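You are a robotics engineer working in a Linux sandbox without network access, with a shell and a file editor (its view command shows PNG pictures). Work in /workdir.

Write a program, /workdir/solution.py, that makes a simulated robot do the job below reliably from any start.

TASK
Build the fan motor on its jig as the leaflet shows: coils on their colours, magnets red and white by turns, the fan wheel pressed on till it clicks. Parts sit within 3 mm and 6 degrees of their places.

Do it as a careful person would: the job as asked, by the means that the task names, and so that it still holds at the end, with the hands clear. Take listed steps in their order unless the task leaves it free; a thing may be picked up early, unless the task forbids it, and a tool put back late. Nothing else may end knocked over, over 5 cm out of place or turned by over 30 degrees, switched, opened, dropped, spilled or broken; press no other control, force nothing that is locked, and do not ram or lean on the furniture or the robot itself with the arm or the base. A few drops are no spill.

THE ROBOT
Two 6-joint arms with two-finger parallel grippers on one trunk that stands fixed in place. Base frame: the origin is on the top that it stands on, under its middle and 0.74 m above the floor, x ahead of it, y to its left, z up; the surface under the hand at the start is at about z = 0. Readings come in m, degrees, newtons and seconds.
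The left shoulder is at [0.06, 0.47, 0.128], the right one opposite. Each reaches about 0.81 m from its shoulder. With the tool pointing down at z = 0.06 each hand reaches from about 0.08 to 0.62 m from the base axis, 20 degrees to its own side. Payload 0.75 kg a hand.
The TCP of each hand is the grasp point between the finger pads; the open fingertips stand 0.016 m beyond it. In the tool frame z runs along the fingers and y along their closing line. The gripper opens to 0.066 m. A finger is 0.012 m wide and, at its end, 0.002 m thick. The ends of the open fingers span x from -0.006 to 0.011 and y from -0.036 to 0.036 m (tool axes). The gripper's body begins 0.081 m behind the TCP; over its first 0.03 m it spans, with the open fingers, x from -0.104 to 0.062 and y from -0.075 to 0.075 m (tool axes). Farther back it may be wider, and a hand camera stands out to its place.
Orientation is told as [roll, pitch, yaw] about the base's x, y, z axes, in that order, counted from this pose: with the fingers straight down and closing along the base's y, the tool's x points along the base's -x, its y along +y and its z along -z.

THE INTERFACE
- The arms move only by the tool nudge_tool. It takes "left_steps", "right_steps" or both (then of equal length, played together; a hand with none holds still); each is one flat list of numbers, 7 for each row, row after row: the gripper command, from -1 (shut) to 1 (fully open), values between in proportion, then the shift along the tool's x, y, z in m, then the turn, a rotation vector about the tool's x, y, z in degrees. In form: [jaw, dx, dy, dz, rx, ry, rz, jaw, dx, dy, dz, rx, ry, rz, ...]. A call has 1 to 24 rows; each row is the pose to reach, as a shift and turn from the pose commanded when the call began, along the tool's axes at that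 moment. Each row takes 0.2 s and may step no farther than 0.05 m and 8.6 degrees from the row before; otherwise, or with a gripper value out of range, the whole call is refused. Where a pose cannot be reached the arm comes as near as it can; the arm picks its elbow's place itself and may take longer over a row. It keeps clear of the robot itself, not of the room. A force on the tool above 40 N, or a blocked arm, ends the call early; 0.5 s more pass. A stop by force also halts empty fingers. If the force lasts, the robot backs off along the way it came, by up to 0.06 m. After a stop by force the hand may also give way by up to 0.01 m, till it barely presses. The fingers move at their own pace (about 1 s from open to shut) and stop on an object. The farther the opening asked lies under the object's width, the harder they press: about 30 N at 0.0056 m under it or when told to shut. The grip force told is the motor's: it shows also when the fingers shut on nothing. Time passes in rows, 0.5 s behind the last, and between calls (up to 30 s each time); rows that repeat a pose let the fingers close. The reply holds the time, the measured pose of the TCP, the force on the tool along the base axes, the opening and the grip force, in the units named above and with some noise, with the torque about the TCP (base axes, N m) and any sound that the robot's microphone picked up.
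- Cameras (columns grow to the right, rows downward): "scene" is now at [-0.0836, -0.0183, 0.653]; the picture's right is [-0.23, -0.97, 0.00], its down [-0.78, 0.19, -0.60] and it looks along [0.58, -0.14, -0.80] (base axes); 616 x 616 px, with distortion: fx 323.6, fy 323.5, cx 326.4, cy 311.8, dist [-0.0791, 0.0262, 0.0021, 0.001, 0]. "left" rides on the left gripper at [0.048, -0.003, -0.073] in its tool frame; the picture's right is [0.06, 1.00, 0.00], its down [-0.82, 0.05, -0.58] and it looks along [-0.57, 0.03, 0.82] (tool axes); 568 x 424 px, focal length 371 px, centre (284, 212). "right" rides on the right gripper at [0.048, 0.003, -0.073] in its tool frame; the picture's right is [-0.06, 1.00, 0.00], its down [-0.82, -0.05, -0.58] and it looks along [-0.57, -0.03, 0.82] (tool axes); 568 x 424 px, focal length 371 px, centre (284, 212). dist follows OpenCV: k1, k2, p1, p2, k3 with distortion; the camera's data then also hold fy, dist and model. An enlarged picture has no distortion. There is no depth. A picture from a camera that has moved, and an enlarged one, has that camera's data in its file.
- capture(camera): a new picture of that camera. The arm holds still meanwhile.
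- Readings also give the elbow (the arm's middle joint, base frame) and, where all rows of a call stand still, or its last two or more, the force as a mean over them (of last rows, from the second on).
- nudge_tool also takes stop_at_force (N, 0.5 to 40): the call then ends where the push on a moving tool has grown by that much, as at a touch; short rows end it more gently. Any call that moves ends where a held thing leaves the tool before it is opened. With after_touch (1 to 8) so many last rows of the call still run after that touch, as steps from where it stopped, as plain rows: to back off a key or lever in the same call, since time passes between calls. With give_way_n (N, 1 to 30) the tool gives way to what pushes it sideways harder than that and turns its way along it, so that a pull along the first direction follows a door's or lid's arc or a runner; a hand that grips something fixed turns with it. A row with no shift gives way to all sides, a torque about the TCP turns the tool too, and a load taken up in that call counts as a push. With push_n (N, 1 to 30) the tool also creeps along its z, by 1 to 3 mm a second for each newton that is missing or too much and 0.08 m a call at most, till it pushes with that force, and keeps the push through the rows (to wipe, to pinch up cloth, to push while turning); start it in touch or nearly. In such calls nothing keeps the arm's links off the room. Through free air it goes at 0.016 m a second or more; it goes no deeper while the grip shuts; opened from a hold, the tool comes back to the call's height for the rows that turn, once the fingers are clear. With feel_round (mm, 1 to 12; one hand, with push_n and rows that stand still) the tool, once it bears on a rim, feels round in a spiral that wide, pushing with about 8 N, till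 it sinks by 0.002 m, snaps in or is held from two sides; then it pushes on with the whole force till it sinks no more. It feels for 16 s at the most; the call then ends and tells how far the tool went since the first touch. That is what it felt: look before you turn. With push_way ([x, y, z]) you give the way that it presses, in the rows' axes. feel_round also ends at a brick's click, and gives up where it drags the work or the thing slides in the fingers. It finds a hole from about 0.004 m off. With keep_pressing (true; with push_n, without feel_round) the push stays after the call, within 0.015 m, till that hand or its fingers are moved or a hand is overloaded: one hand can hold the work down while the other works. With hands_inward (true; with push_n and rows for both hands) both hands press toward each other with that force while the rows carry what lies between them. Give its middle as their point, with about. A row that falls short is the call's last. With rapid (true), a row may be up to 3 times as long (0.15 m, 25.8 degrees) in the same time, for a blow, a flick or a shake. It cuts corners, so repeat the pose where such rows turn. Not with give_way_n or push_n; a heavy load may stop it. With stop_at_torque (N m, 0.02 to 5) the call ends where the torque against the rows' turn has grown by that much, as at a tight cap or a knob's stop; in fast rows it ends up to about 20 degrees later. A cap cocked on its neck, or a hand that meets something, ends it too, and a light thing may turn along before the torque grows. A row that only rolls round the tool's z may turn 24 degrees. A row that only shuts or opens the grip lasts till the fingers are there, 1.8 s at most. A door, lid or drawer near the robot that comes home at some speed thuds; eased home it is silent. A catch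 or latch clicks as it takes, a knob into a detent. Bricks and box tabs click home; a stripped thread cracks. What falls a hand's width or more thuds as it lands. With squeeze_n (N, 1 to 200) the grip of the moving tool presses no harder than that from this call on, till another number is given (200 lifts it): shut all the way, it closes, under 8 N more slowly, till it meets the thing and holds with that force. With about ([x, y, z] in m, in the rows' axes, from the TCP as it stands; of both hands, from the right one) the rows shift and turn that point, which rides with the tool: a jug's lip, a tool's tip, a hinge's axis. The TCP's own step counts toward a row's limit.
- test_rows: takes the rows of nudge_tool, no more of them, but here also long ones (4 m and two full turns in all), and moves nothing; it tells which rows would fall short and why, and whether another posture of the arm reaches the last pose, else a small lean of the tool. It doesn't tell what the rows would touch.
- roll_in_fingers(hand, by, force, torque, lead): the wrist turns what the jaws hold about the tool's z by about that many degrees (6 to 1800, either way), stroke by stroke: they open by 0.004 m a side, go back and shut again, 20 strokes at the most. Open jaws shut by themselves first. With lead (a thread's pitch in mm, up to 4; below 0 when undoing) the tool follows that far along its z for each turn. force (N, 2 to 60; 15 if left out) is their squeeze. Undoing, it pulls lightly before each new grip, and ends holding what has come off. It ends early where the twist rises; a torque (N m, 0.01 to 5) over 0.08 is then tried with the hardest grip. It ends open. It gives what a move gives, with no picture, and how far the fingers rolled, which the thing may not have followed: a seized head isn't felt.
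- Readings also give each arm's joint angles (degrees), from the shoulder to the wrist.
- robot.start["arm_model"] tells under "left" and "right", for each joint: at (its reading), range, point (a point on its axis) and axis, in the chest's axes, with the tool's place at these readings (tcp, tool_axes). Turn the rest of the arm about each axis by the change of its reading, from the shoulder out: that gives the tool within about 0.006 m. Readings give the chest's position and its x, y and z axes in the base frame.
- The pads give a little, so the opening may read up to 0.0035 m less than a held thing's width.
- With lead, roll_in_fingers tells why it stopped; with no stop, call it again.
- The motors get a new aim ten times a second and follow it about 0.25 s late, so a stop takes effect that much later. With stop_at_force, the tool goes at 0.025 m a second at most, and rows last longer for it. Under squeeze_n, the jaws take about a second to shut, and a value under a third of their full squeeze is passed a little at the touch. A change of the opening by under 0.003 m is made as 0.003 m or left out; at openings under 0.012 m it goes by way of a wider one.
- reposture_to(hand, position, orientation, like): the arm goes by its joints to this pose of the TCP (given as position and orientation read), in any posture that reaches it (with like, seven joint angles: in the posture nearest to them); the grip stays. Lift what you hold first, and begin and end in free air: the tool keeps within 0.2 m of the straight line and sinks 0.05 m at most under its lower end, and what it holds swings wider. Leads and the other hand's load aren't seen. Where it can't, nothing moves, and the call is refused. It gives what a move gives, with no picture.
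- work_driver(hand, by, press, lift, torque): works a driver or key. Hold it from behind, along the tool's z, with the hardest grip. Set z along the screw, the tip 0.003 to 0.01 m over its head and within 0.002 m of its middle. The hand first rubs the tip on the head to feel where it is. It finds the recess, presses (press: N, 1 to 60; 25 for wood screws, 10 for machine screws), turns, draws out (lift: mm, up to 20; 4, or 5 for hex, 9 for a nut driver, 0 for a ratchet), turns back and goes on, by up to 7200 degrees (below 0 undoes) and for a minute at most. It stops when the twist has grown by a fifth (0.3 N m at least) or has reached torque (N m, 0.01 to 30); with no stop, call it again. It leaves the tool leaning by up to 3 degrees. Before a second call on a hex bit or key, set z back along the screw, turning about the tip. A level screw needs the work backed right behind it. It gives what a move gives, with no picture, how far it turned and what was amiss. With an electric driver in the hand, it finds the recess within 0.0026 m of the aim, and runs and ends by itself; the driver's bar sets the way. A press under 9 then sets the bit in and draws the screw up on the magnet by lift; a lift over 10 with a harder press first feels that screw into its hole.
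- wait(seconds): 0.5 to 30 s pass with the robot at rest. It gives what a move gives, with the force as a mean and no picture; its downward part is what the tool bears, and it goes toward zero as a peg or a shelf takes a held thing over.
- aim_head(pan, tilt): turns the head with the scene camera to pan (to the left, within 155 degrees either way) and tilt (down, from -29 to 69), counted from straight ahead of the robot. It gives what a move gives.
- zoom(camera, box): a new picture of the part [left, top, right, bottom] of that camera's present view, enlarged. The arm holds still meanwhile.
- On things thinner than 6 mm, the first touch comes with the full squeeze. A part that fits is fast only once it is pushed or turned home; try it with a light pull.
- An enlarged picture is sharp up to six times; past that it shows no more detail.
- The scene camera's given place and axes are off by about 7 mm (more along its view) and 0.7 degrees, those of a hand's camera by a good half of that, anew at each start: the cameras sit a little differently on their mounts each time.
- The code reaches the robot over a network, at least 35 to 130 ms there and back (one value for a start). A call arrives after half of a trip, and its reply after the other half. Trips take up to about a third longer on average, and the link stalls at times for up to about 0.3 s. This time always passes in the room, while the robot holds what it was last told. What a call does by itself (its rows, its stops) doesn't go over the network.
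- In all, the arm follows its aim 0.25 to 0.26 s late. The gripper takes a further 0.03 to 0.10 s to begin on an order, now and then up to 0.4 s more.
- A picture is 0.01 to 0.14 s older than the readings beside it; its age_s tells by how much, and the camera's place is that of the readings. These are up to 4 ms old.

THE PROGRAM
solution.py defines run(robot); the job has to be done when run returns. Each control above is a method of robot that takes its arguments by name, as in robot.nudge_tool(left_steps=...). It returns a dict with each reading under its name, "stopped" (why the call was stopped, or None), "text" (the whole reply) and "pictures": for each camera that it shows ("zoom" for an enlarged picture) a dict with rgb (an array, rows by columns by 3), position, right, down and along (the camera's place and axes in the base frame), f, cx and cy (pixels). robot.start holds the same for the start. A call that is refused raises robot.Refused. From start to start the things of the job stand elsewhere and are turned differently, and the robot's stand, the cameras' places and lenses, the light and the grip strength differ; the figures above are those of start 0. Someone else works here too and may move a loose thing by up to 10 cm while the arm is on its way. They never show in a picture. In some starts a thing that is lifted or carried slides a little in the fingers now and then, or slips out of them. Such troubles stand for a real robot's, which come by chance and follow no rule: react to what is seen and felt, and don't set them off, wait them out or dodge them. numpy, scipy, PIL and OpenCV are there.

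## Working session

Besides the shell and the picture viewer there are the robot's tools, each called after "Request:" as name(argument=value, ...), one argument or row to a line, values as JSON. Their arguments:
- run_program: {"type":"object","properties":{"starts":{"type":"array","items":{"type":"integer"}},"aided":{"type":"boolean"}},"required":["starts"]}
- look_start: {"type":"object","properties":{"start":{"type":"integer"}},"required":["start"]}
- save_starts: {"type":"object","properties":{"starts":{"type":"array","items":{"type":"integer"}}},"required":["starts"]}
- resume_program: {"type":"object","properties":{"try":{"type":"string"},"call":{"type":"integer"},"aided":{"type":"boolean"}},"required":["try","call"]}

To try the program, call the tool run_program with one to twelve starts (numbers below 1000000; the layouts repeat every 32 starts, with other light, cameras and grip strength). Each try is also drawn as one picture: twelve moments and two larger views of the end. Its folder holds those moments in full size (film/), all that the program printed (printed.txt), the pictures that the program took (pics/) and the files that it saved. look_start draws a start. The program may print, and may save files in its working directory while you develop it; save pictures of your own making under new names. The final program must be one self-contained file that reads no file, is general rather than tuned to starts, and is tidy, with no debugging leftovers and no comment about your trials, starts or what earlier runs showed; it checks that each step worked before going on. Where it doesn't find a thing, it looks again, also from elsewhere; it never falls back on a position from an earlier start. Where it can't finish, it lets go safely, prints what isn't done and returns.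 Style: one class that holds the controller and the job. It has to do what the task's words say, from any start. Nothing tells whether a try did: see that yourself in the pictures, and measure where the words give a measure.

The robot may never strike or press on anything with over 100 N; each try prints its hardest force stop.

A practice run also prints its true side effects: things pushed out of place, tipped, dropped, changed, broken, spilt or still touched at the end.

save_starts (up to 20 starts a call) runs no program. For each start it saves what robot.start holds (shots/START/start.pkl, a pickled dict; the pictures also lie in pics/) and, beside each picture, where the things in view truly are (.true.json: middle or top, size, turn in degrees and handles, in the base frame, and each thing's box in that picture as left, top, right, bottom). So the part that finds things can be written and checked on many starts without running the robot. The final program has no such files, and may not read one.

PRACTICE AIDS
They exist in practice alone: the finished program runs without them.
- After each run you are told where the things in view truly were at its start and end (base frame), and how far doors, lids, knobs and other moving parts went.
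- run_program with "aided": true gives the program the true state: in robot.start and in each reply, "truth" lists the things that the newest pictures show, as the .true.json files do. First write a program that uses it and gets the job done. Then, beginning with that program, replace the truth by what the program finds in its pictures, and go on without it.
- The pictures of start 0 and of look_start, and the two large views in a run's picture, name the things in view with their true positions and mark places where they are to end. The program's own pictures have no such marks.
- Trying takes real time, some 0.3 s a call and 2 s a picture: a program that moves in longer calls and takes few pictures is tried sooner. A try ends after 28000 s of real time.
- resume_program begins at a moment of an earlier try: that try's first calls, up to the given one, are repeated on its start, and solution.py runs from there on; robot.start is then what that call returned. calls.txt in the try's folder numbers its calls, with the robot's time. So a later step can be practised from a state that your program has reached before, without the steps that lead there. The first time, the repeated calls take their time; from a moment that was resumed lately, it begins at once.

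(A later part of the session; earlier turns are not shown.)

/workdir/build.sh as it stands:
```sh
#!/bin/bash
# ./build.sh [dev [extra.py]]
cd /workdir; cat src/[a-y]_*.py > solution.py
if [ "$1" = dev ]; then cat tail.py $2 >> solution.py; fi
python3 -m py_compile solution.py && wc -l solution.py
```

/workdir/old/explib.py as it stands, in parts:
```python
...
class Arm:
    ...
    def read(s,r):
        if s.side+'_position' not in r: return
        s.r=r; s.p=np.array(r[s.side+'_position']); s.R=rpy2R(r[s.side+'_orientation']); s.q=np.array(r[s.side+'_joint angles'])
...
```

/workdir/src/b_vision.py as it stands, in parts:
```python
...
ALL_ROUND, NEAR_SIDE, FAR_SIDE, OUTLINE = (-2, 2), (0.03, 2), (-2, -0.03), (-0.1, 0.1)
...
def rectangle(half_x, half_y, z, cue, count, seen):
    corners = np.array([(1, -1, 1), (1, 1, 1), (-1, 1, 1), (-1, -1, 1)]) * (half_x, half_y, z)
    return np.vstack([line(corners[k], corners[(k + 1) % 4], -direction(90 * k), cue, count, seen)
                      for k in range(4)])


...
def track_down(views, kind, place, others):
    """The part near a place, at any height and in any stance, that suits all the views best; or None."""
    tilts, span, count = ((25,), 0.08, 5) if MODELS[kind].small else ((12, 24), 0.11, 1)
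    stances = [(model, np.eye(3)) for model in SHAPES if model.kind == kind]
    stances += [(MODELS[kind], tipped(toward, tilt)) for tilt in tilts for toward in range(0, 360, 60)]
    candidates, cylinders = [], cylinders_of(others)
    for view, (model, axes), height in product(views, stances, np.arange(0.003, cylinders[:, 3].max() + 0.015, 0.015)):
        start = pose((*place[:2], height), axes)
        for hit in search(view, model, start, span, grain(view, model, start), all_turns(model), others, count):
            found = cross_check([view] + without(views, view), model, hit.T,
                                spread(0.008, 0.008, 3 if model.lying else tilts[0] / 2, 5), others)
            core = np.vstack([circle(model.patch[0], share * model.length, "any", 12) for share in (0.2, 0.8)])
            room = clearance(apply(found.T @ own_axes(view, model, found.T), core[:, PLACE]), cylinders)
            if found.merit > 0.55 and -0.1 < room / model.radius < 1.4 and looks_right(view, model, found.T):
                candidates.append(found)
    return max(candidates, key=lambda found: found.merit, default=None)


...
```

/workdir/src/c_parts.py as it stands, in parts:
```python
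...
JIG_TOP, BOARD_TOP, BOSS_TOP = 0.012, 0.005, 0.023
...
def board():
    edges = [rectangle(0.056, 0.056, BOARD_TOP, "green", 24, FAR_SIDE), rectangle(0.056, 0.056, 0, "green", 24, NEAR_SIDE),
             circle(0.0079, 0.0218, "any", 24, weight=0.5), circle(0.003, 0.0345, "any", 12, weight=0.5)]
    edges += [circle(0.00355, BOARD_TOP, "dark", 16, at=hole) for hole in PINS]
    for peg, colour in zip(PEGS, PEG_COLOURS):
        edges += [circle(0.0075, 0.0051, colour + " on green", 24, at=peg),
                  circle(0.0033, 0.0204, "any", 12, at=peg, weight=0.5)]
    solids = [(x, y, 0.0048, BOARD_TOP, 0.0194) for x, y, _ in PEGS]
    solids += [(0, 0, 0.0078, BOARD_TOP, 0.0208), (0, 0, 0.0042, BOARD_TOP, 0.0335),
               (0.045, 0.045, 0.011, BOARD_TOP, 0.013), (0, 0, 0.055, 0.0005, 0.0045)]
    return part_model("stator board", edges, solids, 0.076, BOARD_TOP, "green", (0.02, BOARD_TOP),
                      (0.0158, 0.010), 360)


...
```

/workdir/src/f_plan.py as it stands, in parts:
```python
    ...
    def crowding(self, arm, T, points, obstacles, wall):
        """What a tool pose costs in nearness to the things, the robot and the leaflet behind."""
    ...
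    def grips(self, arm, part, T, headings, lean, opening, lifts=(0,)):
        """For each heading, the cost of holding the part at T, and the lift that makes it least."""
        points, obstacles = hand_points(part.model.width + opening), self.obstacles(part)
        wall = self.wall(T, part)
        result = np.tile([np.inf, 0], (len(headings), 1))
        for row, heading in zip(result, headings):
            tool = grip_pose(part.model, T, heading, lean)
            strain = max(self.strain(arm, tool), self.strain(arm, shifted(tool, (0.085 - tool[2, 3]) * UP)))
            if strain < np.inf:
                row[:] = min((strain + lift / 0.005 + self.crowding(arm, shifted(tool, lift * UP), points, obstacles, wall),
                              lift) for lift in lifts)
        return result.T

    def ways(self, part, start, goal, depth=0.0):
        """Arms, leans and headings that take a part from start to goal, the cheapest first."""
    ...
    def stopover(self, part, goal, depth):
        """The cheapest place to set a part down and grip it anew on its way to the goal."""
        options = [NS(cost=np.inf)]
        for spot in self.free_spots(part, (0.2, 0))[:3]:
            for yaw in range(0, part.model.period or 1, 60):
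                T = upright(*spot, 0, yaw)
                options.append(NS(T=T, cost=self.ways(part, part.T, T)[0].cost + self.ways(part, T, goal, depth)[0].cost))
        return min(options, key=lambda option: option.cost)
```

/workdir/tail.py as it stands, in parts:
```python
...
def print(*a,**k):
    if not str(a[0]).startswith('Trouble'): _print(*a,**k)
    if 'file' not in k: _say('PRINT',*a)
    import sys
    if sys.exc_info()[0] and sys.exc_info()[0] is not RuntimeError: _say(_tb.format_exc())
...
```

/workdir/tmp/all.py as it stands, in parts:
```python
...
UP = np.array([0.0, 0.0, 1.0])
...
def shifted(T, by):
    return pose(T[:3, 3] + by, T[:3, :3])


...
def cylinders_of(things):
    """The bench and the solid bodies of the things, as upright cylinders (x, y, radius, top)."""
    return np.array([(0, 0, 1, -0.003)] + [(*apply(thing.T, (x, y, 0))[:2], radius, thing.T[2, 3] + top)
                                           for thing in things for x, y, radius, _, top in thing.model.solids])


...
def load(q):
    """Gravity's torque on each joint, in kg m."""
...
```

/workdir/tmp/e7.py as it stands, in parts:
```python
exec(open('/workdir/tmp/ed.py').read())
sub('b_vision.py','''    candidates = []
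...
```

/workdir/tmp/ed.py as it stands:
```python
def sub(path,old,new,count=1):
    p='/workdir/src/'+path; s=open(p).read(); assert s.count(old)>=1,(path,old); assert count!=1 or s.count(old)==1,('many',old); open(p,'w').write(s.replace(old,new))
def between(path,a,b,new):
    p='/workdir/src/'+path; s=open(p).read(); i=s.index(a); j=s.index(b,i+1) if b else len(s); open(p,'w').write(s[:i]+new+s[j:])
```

```bash
cd /workdir && cat src/g_job.py; cat tail.py; cat x_drop.py; cat resume.py
```

```text
    # ------------------------------------------------------------ handling

    def approach(self, plan):
        """Goes over the part and finds it and its neighbours with the hand's camera."""
        arm, part = plan.arm, plan.part
        arm.opening = part.model.width + PICK_ROOM
        grip = grip_pose(part.model, part.T, plan.pick, plan.lean)
        self.travel(arm, self.viewpoint(arm, grip, 0.06 if part.model.small else 0.09))
        view = self.look(arm)
        self.locate_loose(arm, view, part, roughly=True)
        self.locate_neighbours(view, part)

    def reach_for(self, plan, goal, depth=0.0):
        """Approaches the part, by another plan if the close look shows this one to be crowded."""
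        part = plan.part

        def crowded():
            return self.grips(plan.arm, part, part.T, [plan.pick], plan.lean, PICK_ROOM)[0, 0]

        expected = crowded()
        self.approach(plan)
        if crowded() > expected + 1.5:
            plan = self.feasible(self.plan(part, goal, depth), part)
            self.approach(plan)
        return plan

    def pick(self, plan):
        """Grips the part after a close look and lifts it."""
        arm, part, model = plan.arm, plan.part, plan.part.model
        grip = grip_pose(model, part.T, plan.pick, plan.lean)
        self.move(arm, shifted(grip, (model.height - model.grip + 0.01) * UP))
        self.locate_loose(arm, self.look(arm), part, roughly=False)
        grip = grip_pose(model, part.T, plan.pick, plan.lean)
        self.failed_grips.append(grip)
        self.settle(arm, grip, 0.001, 0.0012, pace=0.01)
        self.open_to(arm, 0)
        part.lost = abs(arm.gap - model.width) > 0.005
        if part.lost:
            raise RuntimeError(f"the fingers missed the {part.kind}")
        self.failed_grips.pop()
        arm.held, self.loose = part, without(self.loose, part)
        in_hand = inv(self.tool(arm)) @ part.T
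        arm.in_hand = arm.as_gripped = shifted(in_hand, (0, -apply(in_hand, model.grip * UP)[1], 0))
        self.rise(arm, part.T[2, 3] + model.grip + 0.03)
        self.locate_held(arm, self.look(arm))

    def lower(self, arm, seat, floor=0.0):
        """Goes down in short steps to floor above the seat, or till stopped; the height reached."""
        height, stalls = self.miss(arm, seat)[2], 0
        while height > floor + 0.0012 and stalls < 2:
            aim = max(height - 0.0045, floor - 0.001) - 0.002 * stalls
            self.move(arm, shifted(seat, aim * UP), pace=0.002, free=False)
            before, height = height, self.miss(arm, seat)[2]
            stalls = stalls + 1 if height > before - 0.001 else 0
        return height

    def release(self, arm, model):
        """Opens a little, lifts the fingers off the part and draws back to see it."""
        tool = self.tool(arm)
        self.open_to(arm, arm.gap + RELEASE_ROOM + 0.001)
        self.move(arm, shifted(tool, (model.height - model.grip + 0.012) * UP), pace=0.008)
        arm.opening = MAX_GAP
        self.move(arm, self.viewpoint(arm, tool, 0.05))

    def give_up_hold(self, arm):
        """Counts the held part as loose again, where it is now."""
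        part, arm.held = arm.held, None
        part.T, part.fell = self.tool(arm) @ arm.in_hand, True
        self.loose.append(part)
        return part

    def set_down(self, arm, T):
        """Stands the held part on the bench at T."""
        self.travel(arm, shifted(T @ inv(arm.in_hand), 0.02 * UP))
        self.locate_held(arm, self.look(arm))
        self.settle(arm, shifted(T @ inv(arm.in_hand), 0.004 * UP), 0.002, 0.002)
        self.lower(arm, T @ inv(arm.in_hand), -0.001)
        part = self.give_up_hold(arm)
        part.T, part.model = upright(*part.T[:2, 3], 0, yaw_of(part.T)), MODELS[part.kind]
        part.step, part.fell = None, False
        self.release(arm, part.model)

    def put_aside(self, arm):
        """Stands the held part on a free place nearby."""
        part, here = arm.held, self.tool(arm) @ arm.in_hand
        points, obstacles, options = hand_points(arm.gap + RELEASE_ROOM), self.obstacles(part), []
        for (rank, spot), turn in product(enumerate(self.free_spots(part, here[:2, 3])), range(-180, 180, 15)):
            T = upright(*spot, 0, yaw_of(here) + turn) @ (TIPPED_UP if part.model.lying else np.eye(4))
            tool = T @ inv(arm.in_hand)
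            options.append(NS(T=T, cost=self.strain(arm, tool) + 0.3 * rank + abs(turn) / 180
                              + self.crowding(arm, tool, points, obstacles, self.wall(T, part))))
        self.set_down(arm, min(options, key=lambda option: option.cost).T)

    def stand_up(self, part):
        """Grips a lying part across its barrel, tips it up by the wrist and sets it down."""
        headings = yaw_of(part.T) + np.array([0, 180])
        plan = self.best_of(
            NS(cost=cost + abs(lean - 35) / 5, arm=arm, part=part, lean=lean, pick=heading)
            for arm, lean in product(self.arms, (35, 28, 42))
            for heading, cost in zip(headings, self.grips(arm, part, part.T, headings, lean, PICK_ROOM)[0]))
        self.feasible(plan, part)
        part.T = part.T @ upright(0, 0, yaw=plan.pick - yaw_of(part.T))
        self.approach(plan)
        plan.pick = yaw_of(part.T)
        self.pick(plan)
        self.put_aside(plan.arm)

    def clear_away(self, part):
        """Lifts a part off the build, on which it fell or sits wrong, and sets it aside."""
        plan = self.reach_for(self.feasible(self.plan(part, part.T), part), part.T)
        self.pick(plan)
        self.put_aside(plan.arm)

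    def put(self, plan, step):
        """Lines the held part up over its seat, lowers it in and lets go."""
        arm, part, base = plan.arm, plan.part, self.in_build(step.base)
        yaw, part.step = yaw_of(part.T) + plan.place - plan.pick, step

        def goal(shift):
            seat = base.T @ step.seat
            turn = wrapped(yaw - yaw_of(seat))
            turn = whole_turns(turn, part.model.period) if part.model.period else turn
            return shifted(seat @ upright(0, 0, yaw=turn) @ inv(arm.in_hand), shift)

        def line_up(shift):
            view = self.look(arm)
            self.locate_held(arm, view)
            if tilt_of(inv(arm.as_gripped) @ arm.in_hand) > 14:
                raise RuntimeError(f"the {part.kind} has tipped in the fingers")
            if part.model.small:
                self.locate_built(arm, view, base)
            else:
                self.locate_held_from_head(arm)
            self.settle(arm, goal(shift + step.depth * UP), 0.0007, 0.0015)

        self.travel(arm, goal((step.depth + 0.02) * UP))
        line_up(0.006 * UP)
        bias = arm.bias
        for distance, angle in TRIES:
            aside = distance * direction(bearing_of(SHOULDER[arm.side] - base.T[:3, 3]) + angle)
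            line_up(aside + 0.002 * UP)
            if self.lower(arm, goal(aside), plan.lift) < max(plan.lift + 0.002, step.snag):
                return self.release(arm, self.give_up_hold(arm).model)
            arm.bias = bias     # what was learnt while touching the rim is wrong
            self.rise(arm, apply(goal(aside), TIP)[2] + step.depth + 0.006)
        raise RuntimeError(f"the {part.kind} does not go into its place")

    def turn_true(self, arm, disc, heading, lean):
        """Turns the rotor on its bearing back to the angle that the leaflet shows."""
        for _ in range(3):
            turn = wrapped(yaw_of(self.in_build(disc.step.base).T) - yaw_of(disc.T), disc.model.period)
            if abs(turn) < 1.5:
                return
            arm.opening = disc.model.width + 0.008
            grip = grip_pose(disc.model, shifted(disc.T, 0.005 * UP), heading, lean)
            self.move(arm, shifted(grip, 0.015 * UP))
            self.settle(arm, grip, 0.0007, 0.0015)
            self.open_to(arm, 0)
            turned = disc.T @ upright(0, 0, yaw=turn)
            self.move(arm, turned @ inv(disc.T) @ self.tool(arm), free=False)
            disc.T = turned
            self.release(arm, disc.model)
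            self.locate_built(arm, self.look(arm), disc)

    def press_home(self):
        """Presses straight down on the fan wheel's middle with shut fingers, ever harder, till it clicks."""
        wheel = self.in_build("fan wheel")
        plan = self.feasible(self.plan(wheel, wheel.T), wheel)
        arm = plan.arm
        self.study(arm, wheel, plan.pick, plan.lean)
        touch = touch_pose(apply(wheel.T, wheel.model.height * UP), plan.pick, plan.lean)
        self.move(arm, shifted(touch, 0.02 * UP))
        self.open_to(arm, 0)
        self.settle(arm, shifted(touch, 0.003 * UP), 0.001, 0.0015)
        self.lower(arm, touch, -0.002)
        q, start = arm.q, inverse(arm.side, arm.command)
        try:
            for force in PRESS_FORCES:
                if not self.clicked:
                    self.send(arm, [forward(arm.side, start + give(arm.side, q, -force * UP))] * 3)
            self.send(arm, [forward(arm.side, start)])
            self.move(arm, shifted(touch, 0.02 * UP))
        except RuntimeError:    # the robot's own force stop has ended the push
            self.draw_back(arm)
        if not self.clicked:
            raise RuntimeError(f"the {wheel.kind} has not clicked")

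    # ------------------------------------------------------------ the job

    def steps_left(self):
        return [step for step in STEPS if all(thing.step is not step for thing in self.built)]

    def in_build(self, kind):
        return next(thing for thing in self.built if thing.kind == kind)

    def study(self, arm, thing, heading, lean):
        """Looks at the top of the build with the empty hand, which calibrates the arm there."""
        for back in (0.04, 0.08):
            view = self.look_at(arm, apply(thing.T, thing.model.height * UP), heading, lean, back)
            if self.locate_built(arm, view, thing):
                return
        raise RuntimeError(f"the {thing.kind} is not to be seen in its place")

    def choose(self, step):
        """The plan for a step; a part that no single grip suits is first set down elsewhere."""
        goal = self.in_build(step.base).T @ step.seat
        if all(part.kind != step.kind for part in self.loose):
            self.comb(step.kind)
        parts = [part for part in self.loose if part.kind == step.kind]
        if not parts:
            raise RuntimeError(f"no {step.kind} is to be seen")
        parts = list(filter(astray, parts))[:1] or parts
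        if parts[0].model.lying:
            self.stand_up(parts[0])
        plan = min((self.plan(part, goal, step.depth) for part in parts), key=lambda plan: plan.cost)
        if plan.cost > 12:
            part = plan.part if plan.cost < np.inf else parts[0]
            stop = self.stopover(part, goal, step.depth)
            first = self.plan(part, stop.T) if stop.cost < plan.cost - 5 else NS(cost=np.inf)
            if first.cost < np.inf:
                first = self.reach_for(first, stop.T)
                self.pick(first)
                self.set_down(first.arm, upright(*stop.T[:2, 3], 0, yaw_of(part.T) + first.place - first.pick))
                plan = self.plan(part, goal, step.depth)
        return self.feasible(plan, parts[0])

    def do_step(self, step):
        base, large = self.in_build(step.base), not MODELS[step.kind].small
        layer = [thing for thing in self.built if thing.model.small and thing.step.base == step.base]
        if large and layer:
            for part in self.loose:
                if part.kind == step.kind and apart(part.T, base.T) < part.model.radius + 0.05:
                    self.clear_away(part)
            self.inspect(layer)
        plan = self.reach_for(self.choose(step), base.T @ step.seat, step.depth)
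        arm = plan.arm
        if large:   # it will hide its seat, so the calibration that a look there gives is kept
            self.study(arm, base, plan.place, plan.lean)
            if base.kind == "rotor disc":
                self.turn_true(arm, base, plan.place, plan.lean)
            calibration = arm.calibration
            self.approach(plan)
            self.pick(plan)
            arm.calibration = calibration
        else:
            self.pick(plan)
        self.clicked = False
        self.put(plan, step)
        if self.confirm(arm, self.look(arm), [plan.part]):
            raise RuntimeError(f"the {step.kind} is not seen in its seat")

    def free_hands(self):
        """After trouble: lifts the hands clear and sets down what they hold."""
        for arm in self.arms:
            arm.bias = np.zeros(6)
            if self.lost_hold(arm):
                self.give_up_hold(arm)
            if not arm.held and arm.opening == 0:
                self.open_to(arm, arm.gap + RELEASE_ROOM)
            if not arm.parked:
                self.draw_back(arm)
            if arm.held:
                self.put_aside(arm)

    def take_stock(self):
        """Finds out where everything is."""
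        for part in list(filter(astray, self.loose)):
            self.hunt(part)
        self.survey()
        if not self.built:
            raise RuntimeError("the jig is not to be seen")
        for arm in self.arms:
            if not arm.calibrated:
                self.calibrate(arm)

    def undone(self):
        left = Counter(f"{step.kind} on the {step.base}" for step in self.steps_left())
        return [f"{count} x {what}" for what, count in left.items()] + (
            ["fan wheel pressed home"] if left or not self.clicked else [])

    def build(self):
        """Works through the leaflet; after any trouble it takes stock anew and goes on from there."""
        in_a_row, in_all = 0, 0
        while self.undone() and in_a_row < 6 and in_all < 25:
            try:
                if in_a_row:
                    self.free_hands()
                if in_a_row or not self.built:
                    self.take_stock()
                if self.steps_left():
                    self.do_step(self.steps_left()[0])
                elif not self.clicked:
                    self.press_home()
                in_a_row = 0
            except Exception as trouble:
                print(f"Trouble: {trouble}.")
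                in_a_row, in_all = in_a_row + 1, in_all + 1
        self.finish()

    def finish(self):
        """Lets go, takes the hands away and tells how it stands."""
        for _ in range(3):
            try:
                self.free_hands()
                for arm in self.arms:
                    self.park(arm)
                break
            except Exception as trouble:
                print(f"Trouble: {trouble}.")
        print(f"Not done: {', '.join(self.undone())}." if self.undone() else "The fan motor is built.")


def run(robot):
    FanMotorBuilder(robot).build()


# ================= development only
import pickle as _pk, time as _time, traceback as _tb
_LOG=[]; _B=FanMotorBuilder; _t0=_time.time(); _N=[0]
def _f(x,k=1e3,n=1): return '['+' '.join('%.*f'%(n,v*k) for v in np.ravel(x))+']'
_TXT=open('log.txt','w',buffering=1)
def _say(*a): _print('#%d'%_N[0],*a,file=_TXT)
class _Robot:
    def __init__(s,r): s._r=r; s.start=r.start; s.Refused=r.Refused
    def __getattr__(s,name):
        def call(**k):
            r=getattr(s._r,name)(**k); _N[0]+=1
            extra=[l for l in r['text'].split('\n') if not l.startswith(('clock','left_','right_','chest','head','stops so far')) and 'joints allow' not in l] if name not in('capture','zoom') and r['text']!='every row is in reach' else []
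            if extra or r.get('stopped'): _say('  TEXT',name,r.get('stopped'),extra)
            if 'truth' in r: s.truth=r['truth']
            s.last=r if 'left_force' in r else getattr(s,'last',None)
            return r
        return call
_view_of=view_of
def view_of(p):
    v=_view_of(p); v.rgb=np.asarray(p['rgb']); v.call=_N[0]; return v
_lock=lock; _JPG={}
def lock(view,model,expected,covariance,span,others=(),turns=(0,)):
    r=_lock(view,model,expected,covariance,span,others,turns)
    name=lambda m:getattr(m,'kind','fingers')+' lying'*m.lying
    if view.call not in _JPG: _JPG[view.call]=cv2.imencode('.jpg',view.rgb,[cv2.IMWRITE_JPEG_QUALITY,97,cv2.IMWRITE_JPEG_SAMPLING_FACTOR,cv2.IMWRITE_JPEG_SAMPLING_FACTOR_444])[1]
    _LOG.append(dict(call=view.call,kind=name(model),VT=view.T.copy(),f=view.f,centre=view.centre,clear=np.packbits(view.clear),expected=expected,cov=covariance,span=span,turns=turns,T=r.T,score=r.score,
                     others=[(name(o.model),o.T) for o in others],who=_WHO[0],model=model if name(model)=='fingers' else None))
    d=difference(r.T,expected); _say('   lock',_WHO[0],name(model),'s%.2f n%d'%(r.score,r.count),_f(d[:3]),_f(d[3:],57.3))
    return r
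_WHO=['']
def _wrap(name,after=None,before=None):
    f=getattr(_B,name)
    def g(s,*a,**k):
        if before: before(s,*a,**k)
        old=_WHO[0]; _WHO[0]=name if name!='locate' else old; n=_N[0]
        try: r=f(s,*a,**k)
        finally: _WHO[0]=old
        if after: after(s,r,_N[0]-n,*a,**k)
        return r
    setattr(_B,name,g)
for _n in('locate_loose','locate_built','locate_held','locate_held_from_head','calibrate_camera'): _wrap(_n)
_wrap('survey',lambda s,r,n,*a,**k:_say('survey missing',s.missing(),[(t.kind+' LYING'*t.model.lying,_f(t.T[:2,3],n=0),int(yaw_of(t.T))) for t in s.built[:1]+s.loose]))
_wrap('settle',lambda s,r,n,arm,goal,*a,**k:_say('   settle',n,_f(s.miss(arm,goal))))
_wrap('lower',lambda s,r,n,arm,seat,floor:_say('   lower',n,'floor %.0f'%(floor*1e3),_f(s.miss(arm,seat)),'F',s.robot.last[arm.side+'_force']))
_T=[0]
_wrap('open_to',lambda s,r,n,arm,o:_say('   gap %.1f -> %.1f'%(o*1e3,arm.gap*1e3),_f(difference(inv(_T[0])@s.tool(arm),np.eye(4))[:3])),lambda s,arm,o:_T.__setitem__(0,s.tool(arm)))
_wrap('pick',before=lambda s,p:_say('PICK',p.part.kind,p.arm.side,_f(p.part.T[:3,3],n=0),'cost %.1f lean %d pick %d place %d lift %.0f t=%d'%(p.cost,p.lean,p.pick,getattr(p,'place',0),getattr(p,'lift',0)*1e3,_time.time()-_t0)))
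def _truth(s,part):
    t=[t for t in getattr(s.robot,'truth',[]) if part.kind.split()[-1] in t['name'] and norm(np.subtract(t['centre'][:2],part.T[:2,3]))<.02+.02*(not part.model.small)]
    return [(x['centre'],x.get('foot_top_z'),x.get('yaw'),x.get('tilt')) for x in t]
_wrap('confirm',lambda s,r,n,arm,view,parts:[_say('NOT SEATED' if any(p is x for x in r) else 'SEATED',p.kind,_f(p.T[:3,3]),int(yaw_of(p.T)),_truth(s,p)) for p in parts if len(parts)==1 or any(p is x for x in r)])
_wrap('hunt',lambda s,r,n,p:_say('HUNTED',p.kind,_f(p.T[:3,3],n=0),'->',[(_f(x.T[:3,3]),'lying'*x.model.lying,int(yaw_of(x.T)),int(tilt_of(x.T)),round(float(x.merit),2),_truth(s,x)) for x in s.loose[-1:] if _FOUND[0] is x],'built' if any(p is x for x in s.built) else '','t=%d'%(_time.time()-_t0)))
_wrap('stand_up',lambda s,r,n,p:_say('STOOD UP',n,p.kind,_f(p.T[:3,3]),_truth(s,p)),lambda s,p:_say('STAND UP',p.kind,_f(p.T[:3,3]),int(yaw_of(p.T))))
_wrap('comb',lambda s,r,n,k:_say('COMBED',k,n,s.missing()))
_track=track_down; _HUNTS=[]; _FOUND=[None]
def track_down(views,kind,place,others):
    _HUNTS.append(([dict(rgb=v.rgb,T=v.T,f=v.f,centre=v.centre,clear=v.clear,call=v.call) for v in views],kind,place,[(o.kind,o.T) for o in others]))
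    _pk.dump(_HUNTS,open('hunts.pkl','wb')); _FOUND[0]=_track(views,kind,place,others); return _FOUND[0]
_STATES=[]; _RESUME=None
def _save(s,*a):
    for t in s.loose+s.built: t.model=[x is t.model for x in SHAPES].index(True); t.step=t.step and [x is t.step for x in STEPS].index(True)+1
    _STATES.append((_N[0],len(s.built),_pk.dumps({k:v for k,v in vars(s).items() if k not in('robot','prepare','overview')}|{'overview':NS(**{k:v for k,v in vars(s.overview).items() if k in('T','f','centre')},clear=np.zeros((616,616),bool)[:,:].shape)})))
    for t in s.loose+s.built: t.model=SHAPES[t.model]; t.step=t.step and STEPS[t.step-1]
_wrap('do_step',before=_save)
_wrap('press_home',lambda s,r,n:_say('PRESSED',s.clicked,n,_truth(s,s.built[-1])),_save)
_wrap('turn_true',lambda s,r,n,arm,t,*a:_say('TURNED',n,'%.1f'%yaw_of(t.T),_truth(s,t)))
_wrap('set_down',before=lambda s,arm,T:_say('SETDOWN',arm.held.kind,_f(T[:2,3],n=0)))
_wrap('free_hands',before=lambda s:_say('FREE_HANDS',[(a.side,a.held and a.held.kind,round(a.gap*1e3,1)) for a in s.arms]))
_print=print
def print(*a,**k):
    if not str(a[0]).startswith('Trouble'): _print(*a,**k)
    if 'file' not in k: _say('PRINT',*a)
    import sys
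    if sys.exc_info()[0] and sys.exc_info()[0] is not RuntimeError: _say(_tb.format_exc())
def run(robot):
    if _RESUME:
        b=_B.__new__(_B); b.robot=_Robot(robot); vars(b).update(_pk.loads(_RESUME[2])); _N[0]=_RESUME[0]
        for t in b.loose+b.built: t.model=SHAPES[t.model]; t.step=t.step and STEPS[t.step-1]
        b.overview.clear=np.zeros(b.overview.clear)
    else: b=_B(_Robot(robot))
    try: b.build()
    except SystemExit: pass
    except Exception: print(_tb.format_exc()[-400:]); _say(_tb.format_exc())
    finally:
        _pk.dump((_LOG,_JPG),open('log.pkl','wb')); _pk.dump(_STATES,open('states.pkl','wb'))
        for a in b.arms: _say(a.side,'cal',_f(a.calibration[:8],1),_f(a.calibration[8:14]),'bias',_f(a.bias,1,2))
        _TXT.flush(); T=open('log.txt').read(); print('t=%d'%(_time.time()-_t0),'built',len(b.built),'clicked',b.clicked,'notseated',T.count('NOT SEATED'),'setdown',T.count('SETDOWN'))
# dev only: lets go of the part at a random moment of the carry
_rng=np.random.default_rng(int(_time.time()*1e3)%2**32); _P=0.2; _ARM=[None]; _DROPS=[]
_put=_B.put
def _put2(s,plan,step):
    k=plan.part.kind; p=0.12 if plan.part.model.small else (0.25 if 'board' in k else 0.8)
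    _ARM[0]=plan.arm if _rng.random()<p and _DROPS.count(k)<1+(k=='fan wheel') else None
    try: return _put(s,plan,step)
    finally: _ARM[0]=None
_B.put=_put2
_send=_B.send
def _send2(s,arm,commands,**o):
    if _ARM[0] is arm and arm.held and 5<=len(commands)<=23 and apart(commands[-1],s.built[0].T)<.07:
        _ARM[0]=None; part=arm.held; _DROPS.append(part.kind); k=int(_rng.integers(len(commands)//2+1,len(commands)))
        _send(s,arm,commands[:k-1]); cs=commands[k-1:k+1]; rows=np.reshape(s.rows(arm,cs)[arm.side+'_steps'],(-1,7)); rows[-2:,0]=2*(part.model.width+.01)/MAX_GAP-1
        s.take_readings(s.robot.nudge_tool(**{arm.side+'_steps':rows.ravel().tolist()})); arm.command=cs[-1]; arm.parked=False
        _say('DROPPED',part.kind,k,len(commands),_f((s.tool(arm)@arm.in_hand)[:3,3]-s.built[0].T[:3,3],n=0))
        return _send(s,arm,[arm.command])
    return _send(s,arm,commands,**o)
_B.send=_send2
_hunt=_B.hunt
def _hunt2(s,part):
    _hunt(s,part)
    _say('  TRUTH',[(t['centre'],t.get('tilt')) for t in getattr(s.robot,'truth',[]) if part.kind.split()[-1] in t['name'] and part.kind.split()[0] in t['name']])
_B.hunt=_hunt2
import sys,glob,pickle,os
# resume.py RUN NBUILT [extra.py]: dev build that goes on from the state with NBUILT things built
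d=glob.glob(f"/workdir/runs/{sys.argv[1]}*")[0]
st=[s for s in pickle.load(open(d+"/states.pkl","rb")) if s[1]==int(sys.argv[2])][0]
open("/workdir/tmp/res.py","w").write("_RESUME=%r\n"%(st,)+(open(sys.argv[3]).read() if len(sys.argv)>3 else ""))
os.system("/workdir/build.sh dev tmp/res.py"); print("try",os.path.basename(d),"call",st[0])
```

```bash
cd /workdir && for r in 032_start200 032_start194 032_start193 032_start196; do python3 -c "
import pickle
s=pickle.load(open('runs/$r/states.pkl','rb')); print('$r',[(a,b) for a,b,_ in s][-6:])"; done; python3 resume.py 032_start193 19 x_drop.py
```

```text
032_start200 [(555, 18), (628, 19), (687, 19), (701, 19), (730, 19), (762, 20)]
032_start194 [(668, 16), (703, 17), (731, 18), (759, 19), (805, 19), (839, 20)]
032_start193 [(746, 19), (814, 19), (921, 19), (1027, 19), (1134, 19), (1240, 19)]
032_start196 [(701, 19), (760, 19), (864, 19), (969, 19), (1076, 19), (1182, 19)]
1672 solution.py
try 032_start193 call 746
```

Request:
resume_program(
  try="032_start193",
  call=746,
  aided=true,
)

```text
start 193: the program ran to its end; ended at 969 s after 87 calls; force stops 0; side effects: none; picture: runs/033_start193/film.png
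truly, at the start (base frame, m): stator board middle [0.251, 0.119, 0.017], turned -124.0 degrees; red coil middle [0.28, 0.365, 0.008], turned -90.0 degrees; yellow coil middle [0.366, 0.131, 0.008], turned 120.0 degrees; blue coil middle [0.479, 0.149, 0.008], turned 85.0 degrees; red coil middle [0.288, 0.301, 0.008], turned 171.0 degrees; yellow coil middle [0.343, 0.347, 0.008], turned -96.0 degrees; blue coil middle [0.224, 0.258, 0.008], turned 132.0 degrees; red coil middle [0.356, 0.406, 0.008], turned 53.0 degrees; yellow coil middle [0.232, 0.388, 0.008], turned -8.0 degrees; blue coil middle [0.155, 0.295, 0.008], turned -16.0 degrees; double row bearing middle [0.25, -0.186, 0.006], turned 146.0 degrees; rotor disc middle [0.127, -0.16, 0.014], turned 162.0 degrees; red magnet middle [0.264, -0.402, 0.007], turned -133.0 degrees; white magnet middle [0.052, -0.345, 0.007], turned -84.0 degrees; red magnet middle [0.426, -0.361, 0.007], turned -98.0 degrees; white magnet middle [0.233, -0.46, 0.007], turned -41.0 degrees
truly, at the end (base frame, m): stator board middle [0.34, -0.05, 0.029], turned -90.0 degrees; red coil middle [0.302, -0.05, 0.025], turned -128.0 degrees; yellow coil middle [0.375, -0.063, 0.025], turned 81.0 degrees; blue coil middle [0.333, -0.087, 0.025], turned 95.0 degrees; red coil middle [0.358, -0.083, 0.025], turned 124.0 degrees; yellow coil middle [0.311, -0.074, 0.025], turned -143.0 degrees; blue coil middle [0.31, -0.026, 0.025], turned -76.0 degrees; rotor disc middle [0.34, -0.05, 0.048], turned 150.0 degrees; red magnet middle [0.307, -0.069, 0.045], turned -105.0 degrees; red magnet middle [0.341, -0.012, 0.045], turned -46.0 degrees; white magnet middle [0.308, -0.03, 0.045], turned -59.0 degrees; fan wheel middle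 [0.34, -0.05, 0.065], turned -70.0 degrees; parts bin middle [0.695, 0.48, 0.035], turned -91.0 degrees; parts bin middle [0.695, -0.58, 0.035], turned -91.0 degrees
The fan motor is built.
t=824 built 20 clicked True notseated 3 setdown 0
```

```bash
cd /workdir && grep -E "DROPPED|HUNTED|PRINT|COMBED|STAND|SETDOWN|TRUTH|SEATED|PRESSED" runs/033_start193/log.txt | cut -c1-260
```

```text
#773 DROPPED fan wheel 6 7 [-2 1 83]
#774 PRINT Trouble: the fan wheel slipped out of the right hand.
#779 NOT SEATED fan wheel [331.2 -43.9 83.1] 20 []
#781 NOT SEATED fan wheel [331.2 -43.9 83.1] 20 []
#783 NOT SEATED fan wheel [331.2 -43.9 83.1] 20 []
#783 HUNTED fan wheel [331 -44 83] -> [('[344.4 -154.8 7.5]', '', 35, 9, 0.96, [])]  t=734
#783   TRUTH []
#815 SEATED fan wheel [331.7 -46.9 53.5] 60 []
#830 PRESSED True 15 []
#833 PRINT The fan motor is built.
#833 PRINT t=824 built 20 clicked True notseated 3 setdown 0
```

```bash
cd /workdir; python3 resume.py 032_start196 19 x_drop.py
```

```text
1672 solution.py
try 032_start196 call 701
```

Request:
resume_program(
  try="032_start196",
  call=701,
  aided=true,
)

```text
start 196: the program ran to its end; ended at 1042 s after 129 calls; force stops 0; side effects: none; picture: runs/034_start196/film.png
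truly, at the start (base frame, m): stator board middle [0.373, 0.06, 0.017], turned -59.0 degrees; red coil middle [0.195, 0.129, 0.008], turned -2.0 degrees; yellow coil middle [0.2, 0.198, 0.008], turned -127.0 degrees; blue coil middle [0.286, 0.211, 0.008], turned 121.0 degrees; red coil middle [0.371, 0.208, 0.008], turned -22.0 degrees; yellow coil middle [0.369, 0.268, 0.008], turned -15.0 degrees; blue coil middle [0.19, 0.254, 0.008], turned -79.0 degrees; red coil middle [0.463, 0.3, 0.008], turned -20.0 degrees; yellow coil middle [0.116, 0.258, 0.008], turned -116.0 degrees; blue coil middle [0.325, 0.312, 0.008], turned -123.0 degrees; double row bearing middle [0.196, -0.021, 0.006], turned -19.0 degrees; rotor disc middle [0.528, -0.406, 0.014], turned 92.0 degrees; red magnet middle [0.179, -0.351, 0.007], turned -53.0 degrees; white magnet middle [0.31, -0.497, 0.007], turned -119.0 degrees; red magnet middle [0.273, -0.439, 0.007], turned -78.0 degrees; white magnet middle [0.323, -0.554, 0.007], turned 29.0 degrees
truly, at the end (base frame, m): stator board middle [0.341, -0.1, 0.029], turned -90.0 degrees; red coil middle [0.303, -0.1, 0.025], turned -1.0 degrees; red coil middle [0.36, -0.132, 0.025], turned 166.0 degrees; yellow coil middle [0.311, -0.124, 0.025], turned 16.0 degrees; red coil middle [0.36, -0.067, 0.025], turned -49.0 degrees; yellow coil middle [0.334, -0.062, 0.025], turned -86.0 degrees; blue coil middle [0.312, -0.076, 0.025], turned 147.0 degrees; rotor disc middle [0.341, -0.099, 0.048], turned 151.0 degrees; red magnet middle [0.308, -0.081, 0.045], turned -44.0 degrees; white magnet middle [0.34, -0.062, 0.045], turned 89.0 degrees; white magnet middle [0.309, -0.118, 0.045], turned -150.0 degrees; fan wheel middle [0.341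, -0.099, 0.065], turned -10.0 degrees; parts bin middle [0.695, 0.43, 0.035], turned -91.0 degrees; parts bin middle [0.695, -0.63, 0.035], turned -91.0 degrees
The fan motor is built.
t=865 built 20 clicked True notseated 6 setdown 1
```

```bash
cd /workdir; grep -E "DROPPED|HUNTED|PRINT|COMBED|STAND|SETDOWN|TRUTH|SEATED|PRESSED" runs/034_start196/log.txt | cut -c1-260; ls runs | tail -4
```

```text
#720 DROPPED fan wheel 5 6 [-0 2 83]
#721 PRINT Trouble: the fan wheel slipped out of the right hand.
#725 NOT SEATED fan wheel [353.7 -102.5 83.0] 40 []
#727 NOT SEATED fan wheel [353.7 -102.5 83.0] 40 []
#729 NOT SEATED fan wheel [353.7 -102.5 83.0] 40 []
#729 HUNTED fan wheel [354 -102 83] -> [('[337.5 -208.2 8.5]', '', 17, 9, 0.99, [])]  t=680
#729   TRUTH []
#749 DROPPED fan wheel 4 5 [-1 3 82]
#750 PRINT Trouble: the fan wheel slipped out of the right hand.
#754 NOT SEATED fan wheel [353.1 -102.3 82.4] 41 []
#756 NOT SEATED fan wheel [353.1 -102.3 82.4] 41 []
#758 NOT SEATED fan wheel [353.1 -102.3 82.4] 41 []
#758 HUNTED fan wheel [353 -102 82] -> [('[346.1 -178.7 31.0]', '', 29, 37, 0.9, [])]  t=760
#758   TRUTH []
#769 SETDOWN fan wheel [330 -300]
#812 SEATED fan wheel [353.9 -103.9 53.6] 40 []
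#827 PRESSED True 15 []
#830 PRINT The fan motor is built.
#830 PRINT t=865 built 20 clicked True notseated 6 setdown 1
032_start200
032_start202
033_start193
034_start196
```

```bash
cd /workdir && cp -r src old/src_034 && ./build.sh && awk 'length>118{print FILENAME":"FNR": "length}' src/*.py; python3 -m pyflakes solution.py 2>&1 | head; python3 - <<'E'
import ast,re
s=open('solution.py').read(); t=ast.parse(s)
names=set()
for n in ast.walk(t):
    if isinstance(n,(ast.FunctionDef,)): names.add(n.name)
for n in t.body:
    if isinstance(n,ast.Assign):
        for x in ast.walk(n.targets[0]):
            if isinstance(x,ast.Name): names.add(x.id)
    if isinstance(n,(ast.Import,ast.ImportFrom)):
        for a in n.names: names.add(a.asname or a.name)
print([n for n in names if len(re.findall(r'\b'+re.escape(n)+r'\b',s))<2])
# unused args/locals
for f in ast.walk(t):
    if isinstance(f,ast.FunctionDef):
        loads={x.id for x in ast.walk(f) if isinstance(x,ast.Name) and isinstance(x.ctx,ast.Load)}
        st={x.id for x in ast.walk(f) if isinstance(x,ast.Name) and isinstance(x.ctx,ast.Store)}|{a.arg for a in f.args.args}
        u=st-loads-{'_','self'}
        if u: print(f.name,u)
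E
```

```text
1558 solution.py
src/b_vision.py:292: 119
src/c_parts.py:68: 123
src/f_plan.py:40: 124
src/f_plan.py:102: 122
python3.13: No module named pyflakes
['__init__']
search {'score'}
```

```bash
cd /workdir && python3 - <<'E'
exec(open('/workdir/tmp/ed.py').read())
sub('b_vision.py','''    candidates, cylinders = [], cylinders_of(others)
    for view, (model, axes), height in product(views, stances, np.arange(0.003, cylinders[:, 3].max() + 0.015, 0.015)):
''','''    candidates, cylinders = [], cylinders_of(others)
    heights = np.arange(0.003, cylinders[:, 3].max() + 0.015, 0.015)
    for view, (model, axes), height in product(views, stances, heights):
''')
sub('c_parts.py','''    edges = [rectangle(0.056, 0.056, BOARD_TOP, "green", 24, FAR_SIDE), rectangle(0.056, 0.056, 0, "green", 24, NEAR_SIDE),
''','''    edges = [rectangle(0.056, 0.056, BOARD_TOP, "green", 24, FAR_SIDE),
             rectangle(0.056, 0.056, 0, "green", 24, NEAR_SIDE),
''')
sub('f_plan.py','''                row[:] = min((strain + lift / 0.005 + self.crowding(arm, shifted(tool, lift * UP), points, obstacles, wall),
                              lift) for lift in lifts)
''','''                crowding = [self.crowding(arm, shifted(tool, lift * UP), points, obstacles, wall) for lift in lifts]
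                row[:] = min((strain + lift / 0.005 + cost, lift) for lift, cost in zip(lifts, crowding))
''')
sub('f_plan.py','''                options.append(NS(T=T, cost=self.ways(part, part.T, T)[0].cost + self.ways(part, T, goal, depth)[0].cost))
''','''                there, onward = self.ways(part, part.T, T)[0], self.ways(part, T, goal, depth)[0]
                options.append(NS(T=T, cost=there.cost + onward.cost))
''')
E
./build.sh dev; awk 'length>118{print FILENAME":"FNR": "length}' src/*.py
```

```text
1650 solution.py
```

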